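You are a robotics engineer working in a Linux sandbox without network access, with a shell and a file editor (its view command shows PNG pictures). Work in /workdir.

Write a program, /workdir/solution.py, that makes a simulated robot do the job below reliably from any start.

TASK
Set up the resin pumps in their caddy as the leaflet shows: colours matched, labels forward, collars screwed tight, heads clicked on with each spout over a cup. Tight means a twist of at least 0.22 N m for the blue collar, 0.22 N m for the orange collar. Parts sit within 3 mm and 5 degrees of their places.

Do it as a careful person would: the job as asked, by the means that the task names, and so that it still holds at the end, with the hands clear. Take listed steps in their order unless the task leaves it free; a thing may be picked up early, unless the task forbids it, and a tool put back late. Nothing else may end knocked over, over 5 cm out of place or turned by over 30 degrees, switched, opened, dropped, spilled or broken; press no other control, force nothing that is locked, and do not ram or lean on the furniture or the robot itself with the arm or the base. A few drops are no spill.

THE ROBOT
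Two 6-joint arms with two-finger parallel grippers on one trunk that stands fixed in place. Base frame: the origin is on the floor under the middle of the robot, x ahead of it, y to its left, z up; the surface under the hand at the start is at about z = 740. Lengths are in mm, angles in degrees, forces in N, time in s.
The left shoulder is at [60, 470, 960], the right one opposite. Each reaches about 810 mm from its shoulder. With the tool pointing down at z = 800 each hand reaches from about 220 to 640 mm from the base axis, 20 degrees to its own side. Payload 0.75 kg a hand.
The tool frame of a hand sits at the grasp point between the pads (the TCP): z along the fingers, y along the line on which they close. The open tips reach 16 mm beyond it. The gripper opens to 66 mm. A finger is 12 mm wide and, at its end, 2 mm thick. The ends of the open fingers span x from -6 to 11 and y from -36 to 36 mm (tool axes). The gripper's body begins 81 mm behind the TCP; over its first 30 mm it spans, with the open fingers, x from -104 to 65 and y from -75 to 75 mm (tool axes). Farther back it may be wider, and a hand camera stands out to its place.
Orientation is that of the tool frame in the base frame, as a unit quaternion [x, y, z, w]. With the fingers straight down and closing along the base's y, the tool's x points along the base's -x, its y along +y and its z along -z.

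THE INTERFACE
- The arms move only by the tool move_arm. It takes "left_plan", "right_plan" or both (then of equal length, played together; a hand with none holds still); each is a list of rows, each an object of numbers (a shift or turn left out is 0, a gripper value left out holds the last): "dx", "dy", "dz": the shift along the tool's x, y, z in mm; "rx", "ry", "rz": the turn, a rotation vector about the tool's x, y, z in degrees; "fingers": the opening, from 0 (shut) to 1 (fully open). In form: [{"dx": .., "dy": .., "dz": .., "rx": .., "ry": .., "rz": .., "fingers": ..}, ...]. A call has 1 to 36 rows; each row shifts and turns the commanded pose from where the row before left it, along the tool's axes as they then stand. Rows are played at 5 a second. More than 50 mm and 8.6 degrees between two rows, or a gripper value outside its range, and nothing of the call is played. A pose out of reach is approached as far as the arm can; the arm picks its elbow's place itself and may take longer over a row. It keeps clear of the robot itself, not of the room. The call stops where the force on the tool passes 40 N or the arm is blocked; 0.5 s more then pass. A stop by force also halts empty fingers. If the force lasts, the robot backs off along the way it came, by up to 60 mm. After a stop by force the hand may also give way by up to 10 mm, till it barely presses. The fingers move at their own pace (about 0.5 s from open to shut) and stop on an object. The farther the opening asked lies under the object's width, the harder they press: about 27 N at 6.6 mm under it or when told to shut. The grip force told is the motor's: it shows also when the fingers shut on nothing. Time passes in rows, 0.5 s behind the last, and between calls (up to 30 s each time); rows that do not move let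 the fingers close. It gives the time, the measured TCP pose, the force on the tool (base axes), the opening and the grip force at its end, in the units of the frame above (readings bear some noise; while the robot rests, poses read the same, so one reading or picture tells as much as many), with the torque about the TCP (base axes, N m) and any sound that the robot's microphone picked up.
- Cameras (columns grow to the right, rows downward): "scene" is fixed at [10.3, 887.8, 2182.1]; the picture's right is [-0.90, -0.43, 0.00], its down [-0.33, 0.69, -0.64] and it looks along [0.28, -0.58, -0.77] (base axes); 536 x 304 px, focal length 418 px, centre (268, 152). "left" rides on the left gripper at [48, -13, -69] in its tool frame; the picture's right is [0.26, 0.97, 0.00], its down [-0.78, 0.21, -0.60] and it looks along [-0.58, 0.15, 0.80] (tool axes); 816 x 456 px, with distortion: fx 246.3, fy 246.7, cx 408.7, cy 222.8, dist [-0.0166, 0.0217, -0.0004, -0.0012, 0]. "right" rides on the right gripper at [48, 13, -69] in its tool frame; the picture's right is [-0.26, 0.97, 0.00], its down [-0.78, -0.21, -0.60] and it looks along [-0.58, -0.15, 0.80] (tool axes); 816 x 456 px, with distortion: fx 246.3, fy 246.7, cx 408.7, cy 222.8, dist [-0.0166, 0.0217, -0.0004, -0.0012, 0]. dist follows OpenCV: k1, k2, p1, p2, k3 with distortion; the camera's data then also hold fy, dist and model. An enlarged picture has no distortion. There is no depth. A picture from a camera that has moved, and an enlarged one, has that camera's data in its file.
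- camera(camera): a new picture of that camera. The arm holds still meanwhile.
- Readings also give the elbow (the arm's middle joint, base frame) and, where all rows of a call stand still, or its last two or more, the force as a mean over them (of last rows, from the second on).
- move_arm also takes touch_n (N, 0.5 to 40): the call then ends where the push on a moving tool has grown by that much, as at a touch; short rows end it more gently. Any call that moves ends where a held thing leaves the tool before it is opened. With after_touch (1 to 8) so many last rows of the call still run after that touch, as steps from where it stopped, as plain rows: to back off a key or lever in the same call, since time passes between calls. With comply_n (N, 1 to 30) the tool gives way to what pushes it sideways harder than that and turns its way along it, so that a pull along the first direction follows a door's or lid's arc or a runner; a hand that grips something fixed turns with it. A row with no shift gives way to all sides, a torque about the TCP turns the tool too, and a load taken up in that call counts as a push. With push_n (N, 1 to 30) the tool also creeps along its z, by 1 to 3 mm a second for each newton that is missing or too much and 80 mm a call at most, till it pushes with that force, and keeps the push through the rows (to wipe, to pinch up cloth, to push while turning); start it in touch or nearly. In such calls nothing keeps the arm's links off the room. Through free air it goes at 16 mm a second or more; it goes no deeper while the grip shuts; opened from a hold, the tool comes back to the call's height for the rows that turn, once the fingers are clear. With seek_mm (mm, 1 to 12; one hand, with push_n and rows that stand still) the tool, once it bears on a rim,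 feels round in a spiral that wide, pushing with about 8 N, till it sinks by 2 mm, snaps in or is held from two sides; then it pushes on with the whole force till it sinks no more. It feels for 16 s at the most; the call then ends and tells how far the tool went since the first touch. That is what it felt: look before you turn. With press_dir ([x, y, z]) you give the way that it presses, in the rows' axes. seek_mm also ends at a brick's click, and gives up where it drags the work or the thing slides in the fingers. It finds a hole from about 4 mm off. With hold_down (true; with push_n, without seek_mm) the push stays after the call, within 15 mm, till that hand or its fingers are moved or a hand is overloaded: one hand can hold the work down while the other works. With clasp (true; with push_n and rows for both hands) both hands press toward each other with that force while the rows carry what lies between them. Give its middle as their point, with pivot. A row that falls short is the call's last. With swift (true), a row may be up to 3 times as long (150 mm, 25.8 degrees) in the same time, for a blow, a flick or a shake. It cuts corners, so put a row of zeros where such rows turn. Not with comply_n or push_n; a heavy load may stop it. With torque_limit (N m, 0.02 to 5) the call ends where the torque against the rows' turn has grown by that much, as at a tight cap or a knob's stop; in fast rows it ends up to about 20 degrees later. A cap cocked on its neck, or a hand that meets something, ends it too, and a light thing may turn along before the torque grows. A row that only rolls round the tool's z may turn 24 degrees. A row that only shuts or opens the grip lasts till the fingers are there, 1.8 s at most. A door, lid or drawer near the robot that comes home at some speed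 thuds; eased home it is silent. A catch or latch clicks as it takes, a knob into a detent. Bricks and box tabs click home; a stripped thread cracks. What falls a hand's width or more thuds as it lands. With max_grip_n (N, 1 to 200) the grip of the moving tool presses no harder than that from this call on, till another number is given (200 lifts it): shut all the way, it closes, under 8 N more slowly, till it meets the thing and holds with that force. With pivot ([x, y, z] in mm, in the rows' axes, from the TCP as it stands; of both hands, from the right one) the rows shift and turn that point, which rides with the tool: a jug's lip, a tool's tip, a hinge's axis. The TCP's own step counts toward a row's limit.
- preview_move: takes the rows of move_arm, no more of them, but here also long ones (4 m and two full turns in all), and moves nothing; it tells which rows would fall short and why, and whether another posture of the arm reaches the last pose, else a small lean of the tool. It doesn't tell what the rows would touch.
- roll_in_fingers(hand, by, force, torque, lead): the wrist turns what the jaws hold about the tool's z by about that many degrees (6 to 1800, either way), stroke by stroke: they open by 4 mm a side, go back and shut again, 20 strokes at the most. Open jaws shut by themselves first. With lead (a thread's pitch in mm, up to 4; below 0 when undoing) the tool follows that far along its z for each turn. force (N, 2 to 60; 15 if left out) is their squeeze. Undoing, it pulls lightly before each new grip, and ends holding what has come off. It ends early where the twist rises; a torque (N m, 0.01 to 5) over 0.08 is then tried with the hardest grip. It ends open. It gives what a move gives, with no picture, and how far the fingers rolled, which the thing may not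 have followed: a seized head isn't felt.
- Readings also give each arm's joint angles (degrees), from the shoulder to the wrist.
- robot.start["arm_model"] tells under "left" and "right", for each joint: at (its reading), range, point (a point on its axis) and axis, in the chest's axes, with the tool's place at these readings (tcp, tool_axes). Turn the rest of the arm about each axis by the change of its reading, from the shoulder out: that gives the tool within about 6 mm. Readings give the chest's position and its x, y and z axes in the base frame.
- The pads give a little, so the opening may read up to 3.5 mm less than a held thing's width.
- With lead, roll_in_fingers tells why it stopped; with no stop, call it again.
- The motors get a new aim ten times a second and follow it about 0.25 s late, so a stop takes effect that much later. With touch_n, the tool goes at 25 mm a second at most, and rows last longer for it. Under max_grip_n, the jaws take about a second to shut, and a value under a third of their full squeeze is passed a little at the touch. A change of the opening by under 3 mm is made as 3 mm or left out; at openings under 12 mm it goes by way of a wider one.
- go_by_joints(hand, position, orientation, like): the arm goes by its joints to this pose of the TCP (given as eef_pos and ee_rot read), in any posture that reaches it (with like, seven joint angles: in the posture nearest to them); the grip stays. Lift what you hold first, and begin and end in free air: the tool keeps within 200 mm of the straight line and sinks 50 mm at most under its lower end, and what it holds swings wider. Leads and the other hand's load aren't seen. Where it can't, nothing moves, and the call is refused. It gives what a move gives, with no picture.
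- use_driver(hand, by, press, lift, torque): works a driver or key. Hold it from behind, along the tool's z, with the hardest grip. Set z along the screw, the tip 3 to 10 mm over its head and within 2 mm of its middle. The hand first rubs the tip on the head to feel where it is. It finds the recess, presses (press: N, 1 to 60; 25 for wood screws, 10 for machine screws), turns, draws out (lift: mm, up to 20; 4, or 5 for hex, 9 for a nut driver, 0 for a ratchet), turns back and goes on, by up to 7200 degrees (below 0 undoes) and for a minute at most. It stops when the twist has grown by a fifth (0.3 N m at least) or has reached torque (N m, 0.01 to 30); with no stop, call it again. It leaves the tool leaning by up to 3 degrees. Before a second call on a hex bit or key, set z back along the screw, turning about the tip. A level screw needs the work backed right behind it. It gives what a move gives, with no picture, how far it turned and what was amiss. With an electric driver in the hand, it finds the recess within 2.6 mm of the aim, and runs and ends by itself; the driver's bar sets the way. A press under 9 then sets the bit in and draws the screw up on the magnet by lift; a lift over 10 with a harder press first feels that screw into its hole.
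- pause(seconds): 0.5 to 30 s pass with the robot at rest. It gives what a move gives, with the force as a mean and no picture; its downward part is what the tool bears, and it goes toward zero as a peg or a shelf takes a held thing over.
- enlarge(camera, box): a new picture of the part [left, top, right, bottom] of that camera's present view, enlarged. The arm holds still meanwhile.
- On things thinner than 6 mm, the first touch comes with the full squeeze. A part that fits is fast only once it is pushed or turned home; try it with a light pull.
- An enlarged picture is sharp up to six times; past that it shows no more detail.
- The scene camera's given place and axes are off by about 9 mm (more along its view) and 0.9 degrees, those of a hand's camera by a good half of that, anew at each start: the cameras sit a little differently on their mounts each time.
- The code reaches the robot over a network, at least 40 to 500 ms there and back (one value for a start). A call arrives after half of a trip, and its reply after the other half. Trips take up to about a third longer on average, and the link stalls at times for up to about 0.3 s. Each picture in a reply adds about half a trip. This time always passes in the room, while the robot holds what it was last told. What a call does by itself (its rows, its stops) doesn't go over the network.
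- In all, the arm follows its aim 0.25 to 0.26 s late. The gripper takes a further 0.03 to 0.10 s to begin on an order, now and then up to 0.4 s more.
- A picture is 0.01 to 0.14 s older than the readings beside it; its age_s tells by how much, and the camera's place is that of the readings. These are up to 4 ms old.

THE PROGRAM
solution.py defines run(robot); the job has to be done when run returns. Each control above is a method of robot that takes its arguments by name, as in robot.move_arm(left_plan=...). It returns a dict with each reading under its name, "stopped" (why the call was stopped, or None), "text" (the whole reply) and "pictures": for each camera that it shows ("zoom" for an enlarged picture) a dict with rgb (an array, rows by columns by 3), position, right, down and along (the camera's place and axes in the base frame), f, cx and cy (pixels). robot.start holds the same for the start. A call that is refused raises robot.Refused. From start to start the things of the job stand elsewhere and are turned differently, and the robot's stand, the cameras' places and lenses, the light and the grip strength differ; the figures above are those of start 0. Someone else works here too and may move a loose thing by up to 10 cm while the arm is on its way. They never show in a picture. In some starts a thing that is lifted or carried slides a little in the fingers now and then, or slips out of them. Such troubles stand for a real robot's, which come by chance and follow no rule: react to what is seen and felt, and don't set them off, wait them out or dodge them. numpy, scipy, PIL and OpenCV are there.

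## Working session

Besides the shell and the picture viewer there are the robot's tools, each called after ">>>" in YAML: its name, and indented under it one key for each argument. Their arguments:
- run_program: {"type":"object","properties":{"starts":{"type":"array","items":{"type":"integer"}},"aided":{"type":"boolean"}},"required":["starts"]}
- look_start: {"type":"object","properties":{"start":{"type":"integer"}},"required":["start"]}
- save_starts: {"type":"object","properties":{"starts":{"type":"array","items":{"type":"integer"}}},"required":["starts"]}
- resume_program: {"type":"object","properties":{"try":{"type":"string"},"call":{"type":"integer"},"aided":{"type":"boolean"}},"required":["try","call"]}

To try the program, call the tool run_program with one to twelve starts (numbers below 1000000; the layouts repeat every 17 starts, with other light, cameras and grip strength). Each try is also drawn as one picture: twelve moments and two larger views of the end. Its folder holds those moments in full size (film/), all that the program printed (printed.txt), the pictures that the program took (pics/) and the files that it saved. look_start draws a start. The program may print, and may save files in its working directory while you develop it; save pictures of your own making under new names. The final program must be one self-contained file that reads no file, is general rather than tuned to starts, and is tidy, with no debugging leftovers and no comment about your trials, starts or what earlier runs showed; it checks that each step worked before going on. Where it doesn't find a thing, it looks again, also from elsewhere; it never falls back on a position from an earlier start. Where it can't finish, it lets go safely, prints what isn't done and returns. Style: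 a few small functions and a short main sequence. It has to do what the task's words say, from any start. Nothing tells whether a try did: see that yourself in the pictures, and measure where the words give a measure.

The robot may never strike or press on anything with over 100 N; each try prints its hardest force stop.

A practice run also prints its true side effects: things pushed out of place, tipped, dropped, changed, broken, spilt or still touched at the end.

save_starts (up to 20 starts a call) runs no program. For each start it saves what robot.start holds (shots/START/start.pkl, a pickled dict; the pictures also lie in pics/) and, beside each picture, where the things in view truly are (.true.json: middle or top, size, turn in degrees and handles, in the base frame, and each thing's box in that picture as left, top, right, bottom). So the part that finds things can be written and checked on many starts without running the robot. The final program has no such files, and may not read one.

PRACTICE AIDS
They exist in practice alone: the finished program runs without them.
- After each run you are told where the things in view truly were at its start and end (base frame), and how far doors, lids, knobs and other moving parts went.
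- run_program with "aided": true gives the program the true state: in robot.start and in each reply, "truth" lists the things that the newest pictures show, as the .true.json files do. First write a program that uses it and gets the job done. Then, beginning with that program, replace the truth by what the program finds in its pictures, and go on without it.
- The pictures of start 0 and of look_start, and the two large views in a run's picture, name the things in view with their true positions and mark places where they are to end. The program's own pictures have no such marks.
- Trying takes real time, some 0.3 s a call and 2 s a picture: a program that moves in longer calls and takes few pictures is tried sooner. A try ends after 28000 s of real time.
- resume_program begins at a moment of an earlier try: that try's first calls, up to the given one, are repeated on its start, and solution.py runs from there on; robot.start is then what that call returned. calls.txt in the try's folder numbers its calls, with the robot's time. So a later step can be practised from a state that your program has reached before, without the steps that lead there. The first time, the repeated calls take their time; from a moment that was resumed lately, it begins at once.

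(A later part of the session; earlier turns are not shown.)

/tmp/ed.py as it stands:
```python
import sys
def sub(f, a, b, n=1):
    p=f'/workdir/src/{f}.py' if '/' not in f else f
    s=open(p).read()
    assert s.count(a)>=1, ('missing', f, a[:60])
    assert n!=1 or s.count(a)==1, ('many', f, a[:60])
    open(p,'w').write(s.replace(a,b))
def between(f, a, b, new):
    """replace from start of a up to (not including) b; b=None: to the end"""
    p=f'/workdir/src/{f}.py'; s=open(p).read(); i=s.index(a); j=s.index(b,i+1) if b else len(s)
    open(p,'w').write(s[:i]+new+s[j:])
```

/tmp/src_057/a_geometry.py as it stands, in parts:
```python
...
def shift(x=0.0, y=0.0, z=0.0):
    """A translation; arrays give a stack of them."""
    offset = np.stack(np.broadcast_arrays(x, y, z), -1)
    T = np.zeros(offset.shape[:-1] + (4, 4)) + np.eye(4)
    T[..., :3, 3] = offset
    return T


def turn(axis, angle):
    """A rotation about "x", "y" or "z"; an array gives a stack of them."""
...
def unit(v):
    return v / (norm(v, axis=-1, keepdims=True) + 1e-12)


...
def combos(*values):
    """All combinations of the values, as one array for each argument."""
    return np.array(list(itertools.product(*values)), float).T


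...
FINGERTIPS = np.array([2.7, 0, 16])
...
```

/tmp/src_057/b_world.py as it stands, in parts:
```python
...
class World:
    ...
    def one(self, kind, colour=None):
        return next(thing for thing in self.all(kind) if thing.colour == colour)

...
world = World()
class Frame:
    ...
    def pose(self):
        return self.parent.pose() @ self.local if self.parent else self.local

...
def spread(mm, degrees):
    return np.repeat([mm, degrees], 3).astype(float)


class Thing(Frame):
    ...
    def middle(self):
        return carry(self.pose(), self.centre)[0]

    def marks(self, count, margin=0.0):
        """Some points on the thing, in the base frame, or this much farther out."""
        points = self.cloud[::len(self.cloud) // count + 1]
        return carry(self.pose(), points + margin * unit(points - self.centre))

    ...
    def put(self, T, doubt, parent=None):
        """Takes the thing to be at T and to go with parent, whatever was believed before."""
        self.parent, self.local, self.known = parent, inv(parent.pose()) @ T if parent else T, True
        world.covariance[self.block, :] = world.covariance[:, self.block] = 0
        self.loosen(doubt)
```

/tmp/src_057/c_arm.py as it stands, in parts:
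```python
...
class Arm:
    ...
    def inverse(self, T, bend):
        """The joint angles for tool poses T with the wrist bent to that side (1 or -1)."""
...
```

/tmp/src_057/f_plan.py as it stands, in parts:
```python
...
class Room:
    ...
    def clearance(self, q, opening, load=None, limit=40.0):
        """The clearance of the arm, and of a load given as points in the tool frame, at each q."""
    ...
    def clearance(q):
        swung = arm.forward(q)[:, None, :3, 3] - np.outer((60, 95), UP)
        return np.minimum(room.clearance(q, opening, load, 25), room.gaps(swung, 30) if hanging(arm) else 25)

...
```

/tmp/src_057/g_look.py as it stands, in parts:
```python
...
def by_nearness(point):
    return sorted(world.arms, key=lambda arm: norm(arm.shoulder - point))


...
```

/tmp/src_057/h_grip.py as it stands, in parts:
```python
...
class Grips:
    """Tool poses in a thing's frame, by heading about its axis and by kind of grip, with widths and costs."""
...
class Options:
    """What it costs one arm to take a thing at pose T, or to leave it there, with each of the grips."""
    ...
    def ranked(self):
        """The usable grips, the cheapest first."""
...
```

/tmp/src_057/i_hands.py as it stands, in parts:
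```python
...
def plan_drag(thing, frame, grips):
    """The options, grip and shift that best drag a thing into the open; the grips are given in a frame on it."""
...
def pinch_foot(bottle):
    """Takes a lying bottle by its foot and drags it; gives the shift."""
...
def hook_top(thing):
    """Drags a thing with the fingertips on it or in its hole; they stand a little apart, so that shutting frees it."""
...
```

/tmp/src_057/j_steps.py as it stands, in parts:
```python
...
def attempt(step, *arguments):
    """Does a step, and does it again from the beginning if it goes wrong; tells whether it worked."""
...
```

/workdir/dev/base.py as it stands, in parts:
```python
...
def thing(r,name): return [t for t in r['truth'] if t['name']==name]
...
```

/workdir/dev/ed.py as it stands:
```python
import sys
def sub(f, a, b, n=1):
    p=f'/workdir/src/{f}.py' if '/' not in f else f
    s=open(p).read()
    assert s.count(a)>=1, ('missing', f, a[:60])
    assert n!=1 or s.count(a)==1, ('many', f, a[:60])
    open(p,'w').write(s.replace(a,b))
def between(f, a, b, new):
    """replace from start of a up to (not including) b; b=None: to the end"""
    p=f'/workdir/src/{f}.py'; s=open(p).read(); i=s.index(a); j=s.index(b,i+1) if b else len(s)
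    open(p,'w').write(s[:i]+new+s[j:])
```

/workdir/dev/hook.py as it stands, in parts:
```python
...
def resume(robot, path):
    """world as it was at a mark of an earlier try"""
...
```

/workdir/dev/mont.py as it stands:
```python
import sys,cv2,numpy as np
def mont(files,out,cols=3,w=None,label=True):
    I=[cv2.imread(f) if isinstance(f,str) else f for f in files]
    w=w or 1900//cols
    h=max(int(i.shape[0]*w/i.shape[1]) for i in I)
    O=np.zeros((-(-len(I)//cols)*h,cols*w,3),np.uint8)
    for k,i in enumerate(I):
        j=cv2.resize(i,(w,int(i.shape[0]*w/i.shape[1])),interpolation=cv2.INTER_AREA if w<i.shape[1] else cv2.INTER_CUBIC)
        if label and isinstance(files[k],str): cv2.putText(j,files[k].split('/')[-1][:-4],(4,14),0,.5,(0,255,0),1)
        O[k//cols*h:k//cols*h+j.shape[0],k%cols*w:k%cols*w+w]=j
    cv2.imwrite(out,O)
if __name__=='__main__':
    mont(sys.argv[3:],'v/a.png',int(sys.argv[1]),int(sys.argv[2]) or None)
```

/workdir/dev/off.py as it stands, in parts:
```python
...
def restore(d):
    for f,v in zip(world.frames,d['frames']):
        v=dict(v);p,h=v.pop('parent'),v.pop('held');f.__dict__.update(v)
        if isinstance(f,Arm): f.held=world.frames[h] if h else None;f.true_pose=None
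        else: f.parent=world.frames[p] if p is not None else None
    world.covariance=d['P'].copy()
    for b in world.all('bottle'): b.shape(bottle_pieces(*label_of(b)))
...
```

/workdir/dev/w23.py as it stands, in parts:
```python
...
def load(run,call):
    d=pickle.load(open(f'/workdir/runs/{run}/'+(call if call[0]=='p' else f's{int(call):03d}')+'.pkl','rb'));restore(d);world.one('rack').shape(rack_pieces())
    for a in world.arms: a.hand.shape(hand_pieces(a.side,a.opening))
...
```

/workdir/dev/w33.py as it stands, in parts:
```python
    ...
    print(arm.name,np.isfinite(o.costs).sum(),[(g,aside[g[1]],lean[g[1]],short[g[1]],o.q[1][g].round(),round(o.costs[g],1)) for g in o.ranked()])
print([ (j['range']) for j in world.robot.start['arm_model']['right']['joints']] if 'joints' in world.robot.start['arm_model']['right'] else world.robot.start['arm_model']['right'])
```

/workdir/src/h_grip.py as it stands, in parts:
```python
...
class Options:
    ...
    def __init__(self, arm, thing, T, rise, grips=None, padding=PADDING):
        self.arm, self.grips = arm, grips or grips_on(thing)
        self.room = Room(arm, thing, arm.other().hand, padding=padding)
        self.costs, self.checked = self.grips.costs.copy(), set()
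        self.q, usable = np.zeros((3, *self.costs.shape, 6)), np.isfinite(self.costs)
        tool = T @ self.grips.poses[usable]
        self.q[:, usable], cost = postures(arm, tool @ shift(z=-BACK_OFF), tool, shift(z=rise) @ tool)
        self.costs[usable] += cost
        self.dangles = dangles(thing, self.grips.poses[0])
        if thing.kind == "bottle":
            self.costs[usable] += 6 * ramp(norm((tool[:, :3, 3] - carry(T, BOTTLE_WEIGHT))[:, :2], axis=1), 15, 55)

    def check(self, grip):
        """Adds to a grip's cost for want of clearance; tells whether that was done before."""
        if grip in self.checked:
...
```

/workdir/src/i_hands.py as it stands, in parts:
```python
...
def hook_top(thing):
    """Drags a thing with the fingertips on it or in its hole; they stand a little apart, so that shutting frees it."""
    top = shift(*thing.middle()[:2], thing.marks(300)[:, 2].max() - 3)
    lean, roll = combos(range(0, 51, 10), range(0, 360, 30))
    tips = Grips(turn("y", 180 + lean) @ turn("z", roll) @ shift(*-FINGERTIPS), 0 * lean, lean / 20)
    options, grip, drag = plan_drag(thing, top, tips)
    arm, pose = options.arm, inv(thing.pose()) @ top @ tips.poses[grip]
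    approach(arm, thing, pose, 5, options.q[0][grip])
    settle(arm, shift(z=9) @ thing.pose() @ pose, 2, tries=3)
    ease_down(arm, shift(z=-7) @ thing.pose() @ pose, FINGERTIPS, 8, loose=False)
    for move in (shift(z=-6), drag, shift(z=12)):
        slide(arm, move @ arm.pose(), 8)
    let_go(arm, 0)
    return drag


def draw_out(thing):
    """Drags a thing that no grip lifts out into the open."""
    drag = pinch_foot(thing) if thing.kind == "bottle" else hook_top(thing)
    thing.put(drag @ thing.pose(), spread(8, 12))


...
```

View /workdir/runs/057_start6801/film.png

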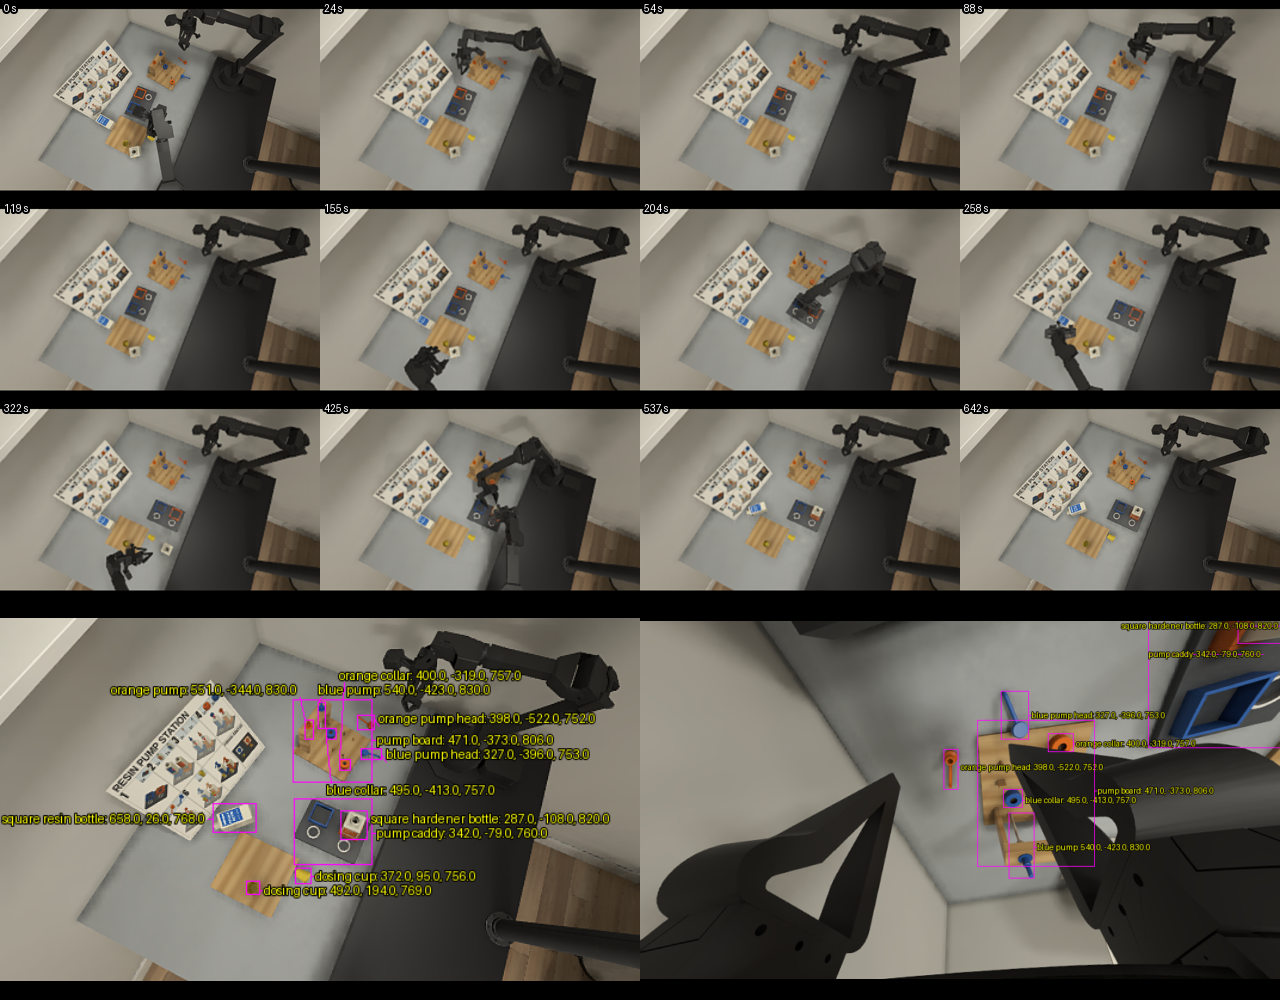

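```bash
cd /workdir; cat dev/ld.py | head -40; sed -n 1,30p dev/w47.py; grep -n "def in_work_area" -A4 src/*.py; grep -n "def hand_pieces" -A22 src/a_geometry.py; grep -n "def bottle_pieces" -A10 src/a_geometry.py; grep -n "FINGERTIPS =\|BOTTLE_WEIGHT\b.*=" src/a_geometry.py
```

```text
import pickle,numpy as np,cv2,sys
sys.path.insert(0,'/workdir/dev')
from mont import mont
def load(run):
    L=pickle.load(open(f'/workdir/runs/{run}/log.pkl','rb')); out=[]; r=L[0][1]
    for i,l in enumerate(L):
        if l[0] in('start','note'): continue
        if 'left_eef_pos' in l[2]: r=l[2]
        if l[0] in('enlarge','camera'):
            p=dict(list(l[2]['pictures'].values())[0]); p['cam']=l[1]['camera']; p['r']=r; p['zoom']=l[0]=='enlarge'
            p['note']=L[i+1][1] if i+1<len(L) and L[i+1][0]=='note' else None
            p['truth']=l[2].get('truth'); p['cmd']=l[3]; out.append(p)
    return out
import off
from off import *
from multiprocessing import Pool
runs={}
for run in sorted(glob.glob('/workdir/runs/0[23]*')):
    if os.path.exists(run+'/end.pkl') and os.path.exists(run+'/p030.pkl') and 'install' in open(run+'/log.txt').read()[3000:] and '>> install' not in open(run+'/log.txt').read()[:1000]: runs[run.split('start')[1]]=os.path.basename(run)
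def job(run):
    restore(pickle.load(open(f'/workdir/runs/{run}/end.pkl','rb')));final={a.name:a.camera.local.copy() for a in world.arms};out=[]
    for n in (1,2):
        p=pic(run,n);a=p.arm;off.photograph=lambda *x:p
        b=a.camera.block;world.covariance[b,:]=0;world.covariance[:,b]=0;world.covariance[b,b]=np.diag(np.square((3.5,3.5,7,.5,.5,.5)));a.camera.local=a.mount.copy()
        ok=find_fingers(a);out.append((run[-2:],a.name,ok,untwist(inv(final[a.name])@a.camera.local)[:3],untwist(inv(a.mount)@final[a.name])[:3]))
    return out
with Pool(2) as P: R=sum(P.map(job,list(runs.values())),[])
E=np.array([r[3] for r in R if r[2]]);print(len(R),E.mean(0),E.std(0))
for r in R:
    if not r[2] or norm(r[3])>1.2: print(*r)
src/d_vision.py:93:def in_work_area(points):
src/d_vision.py-94-    return np.all((points[..., :2] > WORK_AREA[0]) & (points[..., :2] < WORK_AREA[1]), axis=-1)
src/d_vision.py-95-
src/d_vision.py-96-
src/d_vision.py-97-def photograph(arm, points):
231:def hand_pieces(side, opening):
232-    """Fingers, rail, motor, wrist, camera and housing of the hand on this side of the robot."""
233-    housing = [(x, y, z) for y in (-23, 23) for x, z in ((-100, -102), (-114, -126), (-74, -153), (-56, -122))]
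234-    pieces = [box((-22, 26), (-75, 75), (-99, -73), "robot"), box((-60, 24), (-25, 25), (-142, -99), "robot"),
235-              lathe([(36, -230), (36, -142)], "robot", sides=8), Piece(housing, "robot"),
236-              box((40, 65), (-13 * side - 12, -13 * side + 12), (-92, -70), "robot")]
237-    for sign in (-1, 1):
238-        sections = [[(x, sign * (y + opening / 2), z) for x in xs for y in ys] for z, xs, ys in FINGER]
239-        pieces += [Piece(sections[0] + sections[1], "finger"), Piece(sum(sections[1:], []), "robot")]
240-    return pieces
241-
242-
202:def bottle_pieces(colour=None, face=0):
203-    """A bottle, with a label of this colour on one of its four faces if that is known."""
204-    label = carry(turn("z", 90 * face), np.vstack([LABEL, LABEL - (0, 0.2, 0)]))
205-    return [box((-28, 28), (-28, 28), (0, 108.5), "cream", 4.4),
206-            lathe([(13.7, 108.5), (13.7, 125.5), (13.2, BOTTLE_HEIGHT)], "cream"),
207-            hole(10.4, BOTTLE_HEIGHT)] + ([Piece(label, colour)] if colour else [])
208-
209-
210-def pump_pieces(colour):
211-    return [lathe([(13, 0), (13, 1.6)], colour), lathe([(7, 1.6), (7, 15)], colour),
212-            lathe([(4, 15), (4, 35.3), (3.5, STEM_TOP)], colour),
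164:FINGERTIPS = np.array([2.7, 0, 16])
166:BOTTLE_WEIGHT = (0, 0, 55)
```

```bash
cd /workdir; cat dev/off.py; grep -n "^WORK_AREA" src/*.py; cat > dev/x1.py <<'P'
import off
from off import *
restore(pickle.load(open('/workdir/runs/057_start6801/end.pkl','rb')))
b=world.one('bottle','blue'); print(b.pose()[:3,3], b.pose()[:3,2], world.one('leaflet').pose()[:3,3])
lean = np.arange(-90, 91, 10)
grips = Grips(shift(z=14) @ turn("y", lean), 0 * lean + 56, 0.0, (0, 90, 180, 270))
for arm in world.arms:
    o=Options(arm,b,b.pose(),10,grips)
    print(arm.name, 'reach', [(h,lean[k],round(o.costs[h,k],1)) for h,k in zip(*np.nonzero(np.isfinite(o.costs)))])
    for h,k in zip(*np.nonzero(np.isfinite(o.costs))): print(h,lean[k],o.q[1][h,k].round(),o.room.clearance(o.q[:,h,k],66))
    print(list(o.ranked()))
    for h in range(4):
        for k in range(len(lean)):
            T=b.pose()@grips.poses[h,k]
            if abs(T[2,1])<0.1 and -0.9<T[2,2]<-0.2 and arm.name=='right': print(h,lean[k],T[:3,2].round(2),arm.inverse(T,1).round(),arm.inverse(T@shift(z=-45),1).round())
P
cd dev; python3 x1.py
```

```text
"""offline access to the program: from off import *"""
import glob,pickle,os,sys,time
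for f in sorted(glob.glob('/workdir/src/*.py')): exec(compile(open(f).read(),f,'exec'))
sys.path.insert(0,'/workdir/dev')
from mont import mont
np.set_printoptions(precision=1,suppress=True,linewidth=200)
class Fake:
    Refused=KeyError
    def __init__(s,n=0): s.start=pickle.load(open(f'/workdir/shots/{n}/start.pkl','rb'))
furnish(Fake())
def restore(d):
    for f,v in zip(world.frames,d['frames']):
        v=dict(v);p,h=v.pop('parent'),v.pop('held');f.__dict__.update(v)
        if isinstance(f,Arm): f.held=world.frames[h] if h else None;f.true_pose=None
        else: f.parent=world.frames[p] if p is not None else None
    world.covariance=d['P'].copy()
    for b in world.all('bottle'): b.shape(bottle_pieces(*label_of(b)))
def pic(run,n,state=True):
    d=pickle.load(open(glob.glob(f'/workdir/runs/{run}')[0]+f'/p{n:03d}.pkl','rb'))
    arm=[a for a in world.arms if a.name==d['arm']][0]
    if state: restore(d)
    else:
        for a in world.arms:
            v=[f for f in d['frames'] if f.get('name')==a.name][0];a.let_wander(norm(v['readings']-a.readings))
            for k in('readings','to_joints','leftover','opening','grey'): setattr(a,k,v[k])
            a.true_pose=None
    for a in world.arms: a.hand.shape(hand_pieces(a.side,a.opening))
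    im=cv2.imdecode(d['jpg'],1);p=Picture(arm,logarithms(im[...,::-1])-arm.grey,d['f'],d['centre']);p.im=im;p.truth=d['truth'];p.n=n;return p
def draw(p,items=None,im=None,col=(0,255,0)):
    im=p.im.copy() if im is None else im
    for t,T in items or posed(world.solids()):
        for u in visible_outline(p,t,T,posed(world.solids(t)))[1]: cv2.circle(im,(int(u[0]),int(u[1])),1,col,-1)
    cv2.putText(im,str(p.n),(5,25),0,.9,(0,0,255),2);return im
log=lambda *a:0
src/a_geometry.py:21:WORK_AREA = ((180, -640), (760, 520))
[607.4 -16.8 767.8] [0.7 0.7 0. ] [814.  -70.3 740. ]
left reach []
[]
right reach []
[]
1 20 [ 0.7  0.7 -0.3] [  38.   68.   60.  155.   19. -159.] [  37.   58.   77.  161.   27. -166.]
1 30 [ 0.6  0.6 -0.5] [  38.   66.   56.  105.    7. -109.] [  37.   56.   73.  140.   12. -145.]
1 40 [ 0.5  0.6 -0.6] [ 38.  67.  47.  21.  17. -25.] [ 38.  56.  65.  35.  11. -40.]
1 50 [ 0.5  0.5 -0.8] [ 38.  74.  29.   8.  37. -12.] [ 38.  59.  52.  10.  30. -15.]
1 60 [ 0.3  0.4 -0.9] [39. nan nan nan nan nan] [39. 72. 22.  4. 57. -9.]
3 -60 [ 0.3  0.4 -0.9] [39. nan nan nan nan nan] [ 39.  72.  22.   4.  57. 171.]
3 -50 [ 0.5  0.5 -0.8] [ 38.  74.  29.   8.  37. 168.] [ 38.  59.  52.  10.  30. 165.]
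3 -40 [ 0.5  0.6 -0.6] [ 38.  67.  47.  21.  17. 155.] [ 38.  56.  65.  35.  11. 140.]
3 -30 [ 0.6  0.6 -0.5] [ 38.  66.  56. 105.   7.  71.] [ 37.  56.  73. 140.  12.  35.]
3 -20 [ 0.7  0.7 -0.3] [ 38.  68.  60. 155.  19.  21.] [ 37.  58.  77. 161.  27.  14.]
```

```bash
cd /workdir; cat > dev/x2.py <<'P'
import off
from off import *
from multiprocessing import Pool
print([j['range'] for j in world.robot.start['arm_model']['right']['joints']] if 'joints' in world.robot.start['arm_model']['right'] else world.robot.start['arm_model']['right'].keys())
restore(pickle.load(open('/workdir/runs/057_start6801/end.pkl','rb')))
b=world.one('bottle','blue')
def ok(f):
    try: f(); return True
    except Trouble: return False
def foot(b, ups=(0,), zs=(14,)):
    lean,up,z = combos(range(-90, 91, 10),ups,zs)
    return plan_drag(b,b.pose(),Grips(shift(up,0,z) @ turn("y", lean), 0 * lean + 56, 0.0, (0, 90, 180, 270)))
def top(b, near, most):
    m=b.middle(); to=unit((by_nearness(m)[0].shoulder-m)*(1,1,0))
    t = shift(*(m+near*to)[:2], b.marks(300)[:, 2].max() - 3)
    lean, roll = combos(range(0, most, 10), range(0, 360, 30))
    return plan_drag(b,t,Grips(turn("y", 180 + lean) @ turn("z", roll) @ shift(*-FINGERTIPS), 0 * lean, lean / 20))
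def job(s):
    x,y,yaw=s
    b.put(shift(x,y,768)@turn('z',yaw)@turn('y',90)@shift(z=-64),spread(1,1))
    A=any(next(Options(a,b,b.pose(),45,padding=-4).ranked(),None) is not None for a in world.arms)
    if A: return s,'A'
    r=''
    r+='F' if ok(lambda:foot(b)) else '-'
    r+='G' if ok(lambda:foot(b,(-14,0,14),(4,14))) else '-'
    r+='T' if ok(lambda:top(b,0,51)) else '-'
    r+='U' if ok(lambda:top(b,0,81)) else '-'
    r+='V' if ok(lambda:top(b,18,81)) else '-'
    return s,r
S=[(x,y,yaw) for x in (600,640,680,710) for y in (-100,-30,30,100) for yaw in (0,45,90,135,180,225,270,315)]
with Pool(2) as P: R=dict(P.map(job,S))
for x in (600,640,680,710):
    for y in (-100,-30,30,100): print(x,y,' '.join(R[(x,y,yaw)].ljust(5) for yaw in (0,45,90,135,180,225,270,315)))
P
cd dev; time python3 x2.py
```

```text
dict_keys(['at', 'range', 'point', 'axis', 'slides', 'tcp', 'tool_axes'])
600 -100 A     A     FGTUV A     A     A     A     A    
600 -30 FGTUV A     A     A     A     A     A     A    
600 30 FGTUV A     A     A     A     A     A     A    
600 100 A     A     A     A     A     A     FGTUV A    
640 -100 A     A     --TUV A     A     A     A     --TUV
640 -30 -GTUV FGTUV A     A     A     A     A     -GTUV
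640 30 -GTUV -GTUV A     A     A     A     A     FGTUV
640 100 A     --TUV A     A     A     A     --TUV A    
680 -100 FGTUV A     --TUV A     A     A     A     --TUV
680 -30 ----V FG--V ----V ----V A     A     ----V ----V
680 30 ----V ----V ----V A     A     ----V ----V FG--V
680 100 FGTUV --TUV A     A     A     A     --TUV A    
710 -100 -GTUV FGTUV --TUV --TUV A     A     A     --TUV
710 -30 ----- -G--- ----- ----- ----- A     ----- -----
710 30 ----- ----- ----- A     ----- ----- ----- -----
710 100 -GTUV --TUV A     A     A     --TUV --TUV FGTUV
real	0m56.155s
user	1m47.424s
sys	0m0.411s
```

```bash
cd /workdir; python3 - <<'P'
import sys; sys.path.insert(0,'dev')
from ed import *
sub('i_hands','''    top = shift(*thing.middle()[:2], thing.marks(300)[:, 2].max() - 3)
    lean, roll = combos(range(0, 51, 10), range(0, 360, 30))
''','''    spot, marks, wide = thing.middle(), thing.marks(300), thing.kind == "bottle"
    spot += 18 * wide * unit(by_nearness(spot)[0].shoulder - spot)
    top = shift(*spot[:2], marks[norm((marks - spot)[:, :2], axis=1) < 25, 2].max() - 3)
    lean, roll = combos(range(0, 51 + 30 * wide, 10), range(0, 360, 30))
''')
sub('i_hands','''    drag = pinch_foot(thing) if thing.kind == "bottle" else hook_top(thing)
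    thing.put(drag @ thing.pose(), spread(8, 12))
''','''    if thing.kind == "bottle":
        with contextlib.suppress(Trouble):
            return thing.put(pinch_foot(thing) @ thing.pose(), spread(8, 12))
    thing.put(hook_top(thing) @ thing.pose(), spread(8, 12))
''')
P
cat > dev/m_far.py <<'P'

def run(robot):
    resume(robot, STATE)
    print("bottles", attempt(fit_bottles))
    for arm in world.arms:
        attempt(park, arm)
P
ls runs/057_start6801/s*.pkl | tr '\n' ' '; dev/mkres 057_start6801 276 dev/m_far.py
```

```text
runs/057_start6801/s075.pkl runs/057_start6801/s130.pkl runs/057_start6801/s246.pkl runs/057_start6801/s264.pkl runs/057_start6801/s266.pkl runs/057_start6801/s274.pkl runs/057_start6801/s276.pkl runs/057_start6801/s282.pkl runs/057_start6801/s284.pkl runs/057_start6801/s290.pkl runs/057_start6801/s292.pkl runs/057_start6801/s298.pkl runs/057_start6801/s300.pkl 2614 solution.py
```

>>> resume_program:
  try: "057_start6801"
  call: 276
  aided: true

```text
start 6801: the program ran to its end; ended at 826 s after 134 calls; force stops 0; side effects: none; picture: runs/058_start6801/film.png
truly, at the start (base frame, mm): pump caddy middle [535.0, -86.0, 760.0], turned -87.0 degrees; square resin bottle middle [691.0, 128.0, 768.0], turned -94.0 degrees; blue pump middle [540.0, -423.0, 830.0], turned -98.0 degrees; dosing cup middle [372.0, 95.0, 756.0], turned 79.0 degrees; square hardener bottle middle [417.0, 208.0, 812.0], turned 36.0 degrees; orange pump middle [551.0, -344.0, 830.0], turned -98.0 degrees; dosing cup middle [494.0, 193.0, 769.0], turned 168.0 degrees; blue collar middle [495.0, -413.0, 757.0], turned -9.0 degrees; blue pump head middle [327.0, -396.0, 753.0], turned -77.0 degrees; orange collar middle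 [400.0, -319.0, 757.0], turned 132.0 degrees; orange pump head middle [398.0, -522.0, 752.0], turned -107.0 degrees; bottle board middle [516.0, 150.0, 744.0], turned -91.0 degrees; pump board middle [471.0, -373.0, 806.0], turned -98.0 degrees
truly, at the end (base frame, mm): pump caddy middle [342.0, -79.0, 760.0], turned 180.0 degrees; square resin bottle middle [397.0, -107.0, 820.0], turned 180.0 degrees; blue pump middle [540.0, -423.0, 830.0], turned -98.0 degrees; dosing cup middle [372.0, 95.0, 756.0], turned 79.0 degrees; square hardener bottle middle [287.0, -108.0, 820.0], turned -180.0 degrees; orange pump middle [551.0, -344.0, 830.0], turned -98.0 degrees; dosing cup middle [492.0, 194.0, 769.0], turned 168.0 degrees; blue collar middle [495.0, -413.0, 757.0], turned -9.0 degrees; blue pump head middle [327.0, -396.0, 753.0], turned -77.0 degrees; orange collar middle [400.0, -319.0, 757.0], turned 132.0 degrees; orange pump head middle [398.0, -522.0, 752.0], turned -107.0 degrees; pump board middle [471.0, -373.0, 806.0], turned -98.0 degrees
the blue bottle cannot be set down as it is held
bottles True
```

```bash
cd /workdir; W=150 dev/lg 058_start6801 0 75 | grep -v "PIC\|fine\|>> plan_tr\|plan none" | head -110
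```

```text
[0] >> install orange bottle
[0] >> locate orange bottle 1
[1] right 3 [331.5, -150.8, 907.9] F [7.6, 5.6, -1.6] w 65.8 
[2] orange bottle q 0.92 seen 0.79 chi 2 [-6.8 2.4 -0.7] tilt 0/0 yaw -180/-180
[2] SITS orange bottle [0.8 -0.6 0.2 0. ]
[2] >> install blue bottle
[2] >> locate blue bottle 1
[3] right 12 [273.7, -485.0, 1001.8] F [5.8, 1.1, 2.3] w 65.8 
[4] left 19 [611.8, 69.4, 875.7] F [-13.0, 8.9, 0.4] w 65.8 
[5] blue bottle q 0.91 seen 1.00 chi 1 [-5.9 2.9 -0.1] tilt 90/90 yaw -44/-44
[5] SITS blue bottle [234.3 11.3 90. 135.6]
[5] >> draw_out blue bottle
[6] left 36 [610.6, 60.6, 846.5] F [10.4, -6.8, -4.4] w 6.2 
[7] left 8 [607.8, 56.1, 844.2] F [9.3, -6.6, -3.6] w 6.2 
[8] blue bottle q 0.85 seen 0.90 chi 1 [-6. 2.9 -0.1] tilt 90/90 yaw -44/-44
[9] left 6 [614.9, 47.1, 825.0] F [-13.2, 8.9, 1.7] w 6.2 
[10] left 3 [618.9, 47.4, 828.2] F [-0.9, 1.7, 1.1] w 6.2 
[11] blue bottle q 0.90 seen 0.81 chi 0 [-6. 2.9 -0.1] tilt 90/90 yaw -44/-44
[12] left 5 [630.1, 40.5, 819.3] F [-15.1, 11.0, 2.6] w 6.2 
[13] left 3 [631.9, 38.7, 817.1] F [-10.0, 6.8, 2.9] w 6.2 
[14] left 3 [632.8, 37.9, 816.9] F [-1.4, 0.2, 2.5] w 6.2 
[15] left 3 [633.3, 37.6, 816.4] F [-2.8, 1.7, 4.1] w 6.2 
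[16] left 3 [633.8, 37.2, 816.4] F [-13.9, 10.1, 7.2] w 6.2 
[17] left 3 [634.8, 36.6, 816.3] F [-5.5, 4.4, 6.7] w 6.2 
[18] left 3 [635.5, 36.3, 816.2] F [-12.9, 10.0, 9.0] w 6.2 
[19] left 3 [636.5, 35.8, 816.3] F [-13.0, 10.0, 9.6] w 6.2 
[20] left 6 [636.7, 36.2, 816.5] F [-3.5, 3.0, 2.9] w 6.2 
[20] << ease_down 13.9
[21] left 3 [637.0, 36.1, 816.3] F [-11.9, 9.6, 5.1] w 6.2 
[22] left 16 [589.4, -9.3, 816.2] F [11.4, -9.7, -2.5] w 6.2 
[23] left 4 [584.7, -11.4, 821.5] F [12.9, -13.1, -5.8] w 6.2 
[23] >> let_go left 0
[24] left 2 [583.0, -9.6, 819.9] F [-2.6, 2.4, -3.1] w 0.0 
[25] left 6 [557.5, 3.6, 856.3] F [4.4, -5.3, -4.7] w 0.0 
[25] >> locate blue bottle 1
[26] left 28 [277.2, 479.1, 998.2] F [5.9, -0.2, 2.5] w 0.0 
[27] right 17 [566.9, -65.1, 857.3] F [-5.8, -5.7, 2.0] w 65.8 
[28] << refit 0
[29] blue bottle q 0.99 seen 0.62 chi 0 [-6.3 2.9 -1. ] tilt 90/90 yaw 135/-40
[30] blue bottle q 1.00 seen 0.63 chi 4 [-6.5 2.4 -0.6] tilt 90/90 yaw 145/-40
[30] SITS blue bottle [222.4 11. 90.1 -98.3]
[30] >> draw_out blue bottle
[31] right 22 [588.5, -44.5, 797.8] F [-7.0, -2.8, 4.4] w 65.8 
[32] blue bottle q 0.91 seen 1.00 chi 2 [-6.3 2.1 -0.4] tilt 90/90 yaw -41/-40
[33] right 5 [597.2, -30.7, 785.3] F [-8.4, -5.0, 5.4] w 65.8 
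[34] blue bottle q 0.72 seen 1.00 chi 2 [-6. 2.2 -0.3] tilt 90/90 yaw -16/-40
[35] right 5 [609.3, -15.9, 771.1] F [-12.0, -7.3, 5.5] w 65.8 
[36] right 2 {'max_grip_n': 200} [609.8, -14.8, 771.0] F [-9.7, -5.9, 4.9] w 55.7 
[37] right 14 [588.9, -84.0, 766.9] F [7.9, 6.3, -9.1] w 55.7 
[37] >> let_go right 66.0
[38] right 2 [589.5, -85.2, 767.2] F [4.3, 2.9, -8.1] w 65.8 
[39] right 6 [567.2, -111.0, 797.2] F [7.3, 5.8, -6.5] w 65.8 
[39] >> locate blue bottle 1
[40] right 22 [577.5, -69.0, 870.4] F [-11.3, -9.9, 0.4] w 65.8 
[41] blue bottle q 0.93 seen 0.97 chi 0 [-6.5 2.2 0.4] tilt 90/90 yaw -49/-40
[41] SITS blue bottle [190.9 12.2 90.2 33.6]
[41] << plan 12.0 right w56.0 h180 lean-130 at[0. 0. 55.] w27.4 h240 lean-40 at[-3.2 -5.6 126.7] [390.5 -105.4 756. ] cpu 2.2
[41] >> pick_up blue bottle 
[42] right 36 [599.0, -65.0, 863.4] F [12.5, 8.7, -3.7] w 65.8 
[43] right 8 [600.4, -69.4, 805.9] F [-10.0, -5.0, 3.2] w 65.8 
[44] blue bottle q 0.92 seen 1.00 chi 1 [-6.9 1.9 0.2] tilt 90/90 yaw -52/-40
[45] right 5 [608.2, -63.8, 789.6] F [-11.8, -7.3, 3.0] w 65.8 
[46] blue bottle q 0.89 seen 1.00 chi 2 [-6.8 2. 0.1] tilt 90/90 yaw -45/-40
[47] right 5 [617.7, -50.5, 769.6] F [-14.4, -9.6, 3.9] w 65.8 
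[48] right 2 {'max_grip_n': 200} [618.6, -49.9, 769.8] F [4.6, 2.3, 1.1] w 55.7 
[49] right 9 [614.6, -52.7, 805.8] F [16.1, 10.1, -10.4] w 55.7 
[50] blue bottle q 0.88 seen 1.00 chi 0 [-7.2 1.7 0. ] tilt 91/91 yaw -108/-40
[50] >> hand_over right 27.4
[51] right 18 [256.2, 23.5, 1008.8] F [7.0, 8.8, -6.0] w 55.7 
[52] blue bottle q 0.90 seen 1.00 chi 0 [-6.9 2.9 -1.2] tilt 57/57 yaw 134/35
[53] left 13 [256.7, 107.3, 1085.1] F [-4.6, 5.5, -2.1] w 47.3 
[54] left 4 [251.2, 102.6, 1093.3] F [6.6, -3.9, 1.7] w 47.3 
[55] blue bottle q 0.94 seen 0.89 chi 5 [-7.7 2.3 -0.5] tilt 57/57 yaw 134/35
[56] left 5 [248.9, 86.0, 1078.4] F [1.0, -0.7, 3.7] w 47.3 
[57] blue bottle q 0.94 seen 0.90 chi 4 [-6.8 2.3 -1.4] tilt 57/57 yaw 134/35
[58] left 5 [242.4, 68.0, 1063.0] F [-0.4, 0.7, 1.4] w 47.3 
[59] left 3 [241.3, 67.3, 1062.8] F [0.6, -2.1, 2.7] w 47.3 
[60] left 2 {'max_grip_n': 200} [239.8, 67.2, 1063.3] F [0.0, 1.9, 2.0] w 27.4 
[60] >> let_go right 66.0
[61] right 2 [254.9, 23.1, 1009.5] F [-1.9, -1.2, -0.7] w 65.8 
[62] right 6 [283.3, -10.2, 1028.8] F [7.2, 6.1, -1.9] w 65.8 
[63] blue bottle q 0.97 seen 0.72 chi 1 [-6.5 1.4 -0.7] tilt 55/55 yaw 133/33
[64] right 15 [276.9, -485.7, 999.4] F [6.2, 1.0, 3.4] w 65.8 
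[64] >> set_down left 
[65] left 36 [383.9, -104.5, 1014.7] F [-5.8, 14.6, 1.1] w 26.3 
[66] left 5 [388.9, -114.6, 933.5] F [-7.1, 18.6, 0.5] w 26.3 
[67] blue bottle q 0.94 seen 0.77 chi 0 [-5.9 2. -0.8] tilt 27/27 yaw -105/167
[67] << refit 1
[67] !! set_down the blue bottle cannot be set down as it is held
[67] !! install the blue bottle cannot be set down as it is held
[67] >> recover
[68] left 8 [388.2, -114.0, 977.7] F [-7.5, 19.5, -1.5] w 26.3 
[68] >> set_down left 
[69] left 18 [263.4, 210.3, 898.6] F [-4.0, 6.6, -0.6] w 26.3 
[70] blue bottle q 0.87 seen 0.77 chi 0 [-7.3 0.9 0. ] tilt 1/1 yaw -30/-120
[71] left 3 [261.9, 210.1, 898.5] F [-4.4, 6.3, -0.2] w 26.3 
[72] blue bottle q 0.87 seen 0.76 chi 0 [-7.7 0.2 0.3] tilt 0/0 yaw -30/-120
[73] left 5 [262.6, 210.6, 878.8] F [0.0, -1.0, 0.1] w 26.3 
[74] blue bottle q 0.86 seen 0.76 chi 0 [-8.1 0.9 0.5] tilt 0/0 yaw -30/-120
[75] left 3 [262.7, 210.8, 874.9] F [-0.3, -0.2, -0.2] w 26.3 
```

```bash
cd /workdir && ls && wc -l src/*.py && diff -r /tmp/src_057 src; cat build.sh; cat dev/mkres; cat dev/m_far.py
```

```text
__pycache__
build.sh
dev
pics
runs
shots
solution.py
src
start0
v
   242 src/a_geometry.py
   118 src/b_world.py
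   271 src/c_arm.py
   267 src/d_vision.py
   243 src/e_find.py
   186 src/f_plan.py
   186 src/g_look.py
   267 src/h_grip.py
   436 src/i_hands.py
   208 src/j_steps.py
    61 src/z_main.py
  2485 total
diff -r /tmp/src_057/i_hands.py src/i_hands.py
277,278c277,280
<     top = shift(*thing.middle()[:2], thing.marks(300)[:, 2].max() - 3)
<     lean, roll = combos(range(0, 51, 10), range(0, 360, 30))
---
>     spot, marks, wide = thing.middle(), thing.marks(300), thing.kind == "bottle"
>     spot += 18 * wide * unit(by_nearness(spot)[0].shoulder - spot)
>     top = shift(*spot[:2], marks[norm((marks - spot)[:, :2], axis=1) < 25, 2].max() - 3)
>     lean, roll = combos(range(0, 51 + 30 * wide, 10), range(0, 360, 30))
293,294c295,298
<     drag = pinch_foot(thing) if thing.kind == "bottle" else hook_top(thing)
<     thing.put(drag @ thing.pose(), spread(8, 12))
---
>     if thing.kind == "bottle":
>         with contextlib.suppress(Trouble):
>             return thing.put(pinch_foot(thing) @ thing.pose(), spread(8, 12))
>     thing.put(hook_top(thing) @ thing.pose(), spread(8, 12))
#!/bin/bash
# ./build.sh            final program;  ./build.sh dev [main.py]  with hooks
cd /workdir
if [ -z "$1" ]; then cat src/*.py > solution.py
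elif [ -n "$2" ]; then cat src/*.py $2 dev/hook.py > solution.py
else cat src/*.py dev/hook.py > solution.py; fi
python3 -m py_compile solution.py && wc -l solution.py
#!/bin/bash
# mkres RUN CALL|pNNN main.py : dev build that resumes from the mark at that call (or the state at a picture)
cd /workdir; python3 - "$@" <<'P'
import sys,base64,zlib,pickle
run,call,main=sys.argv[1:4]
d=pickle.load(open(f'runs/{run}/'+(call if call[0]=='p' else f's{int(call):03d}')+'.pkl','rb'));d.pop('jpg',0)
b=base64.b64encode(zlib.compress(pickle.dumps(d))).decode()
open('/tmp/res_main.py','w').write(f'\nimport base64, zlib\nSTATE = zlib.decompress(base64.b64decode("{b}"))\n'+open(main).read())
P
./build.sh dev /tmp/res_main.py

def run(robot):
    resume(robot, STATE)
    print("bottles", attempt(fit_bottles))
    for arm in world.arms:
        attempt(park, arm)
```

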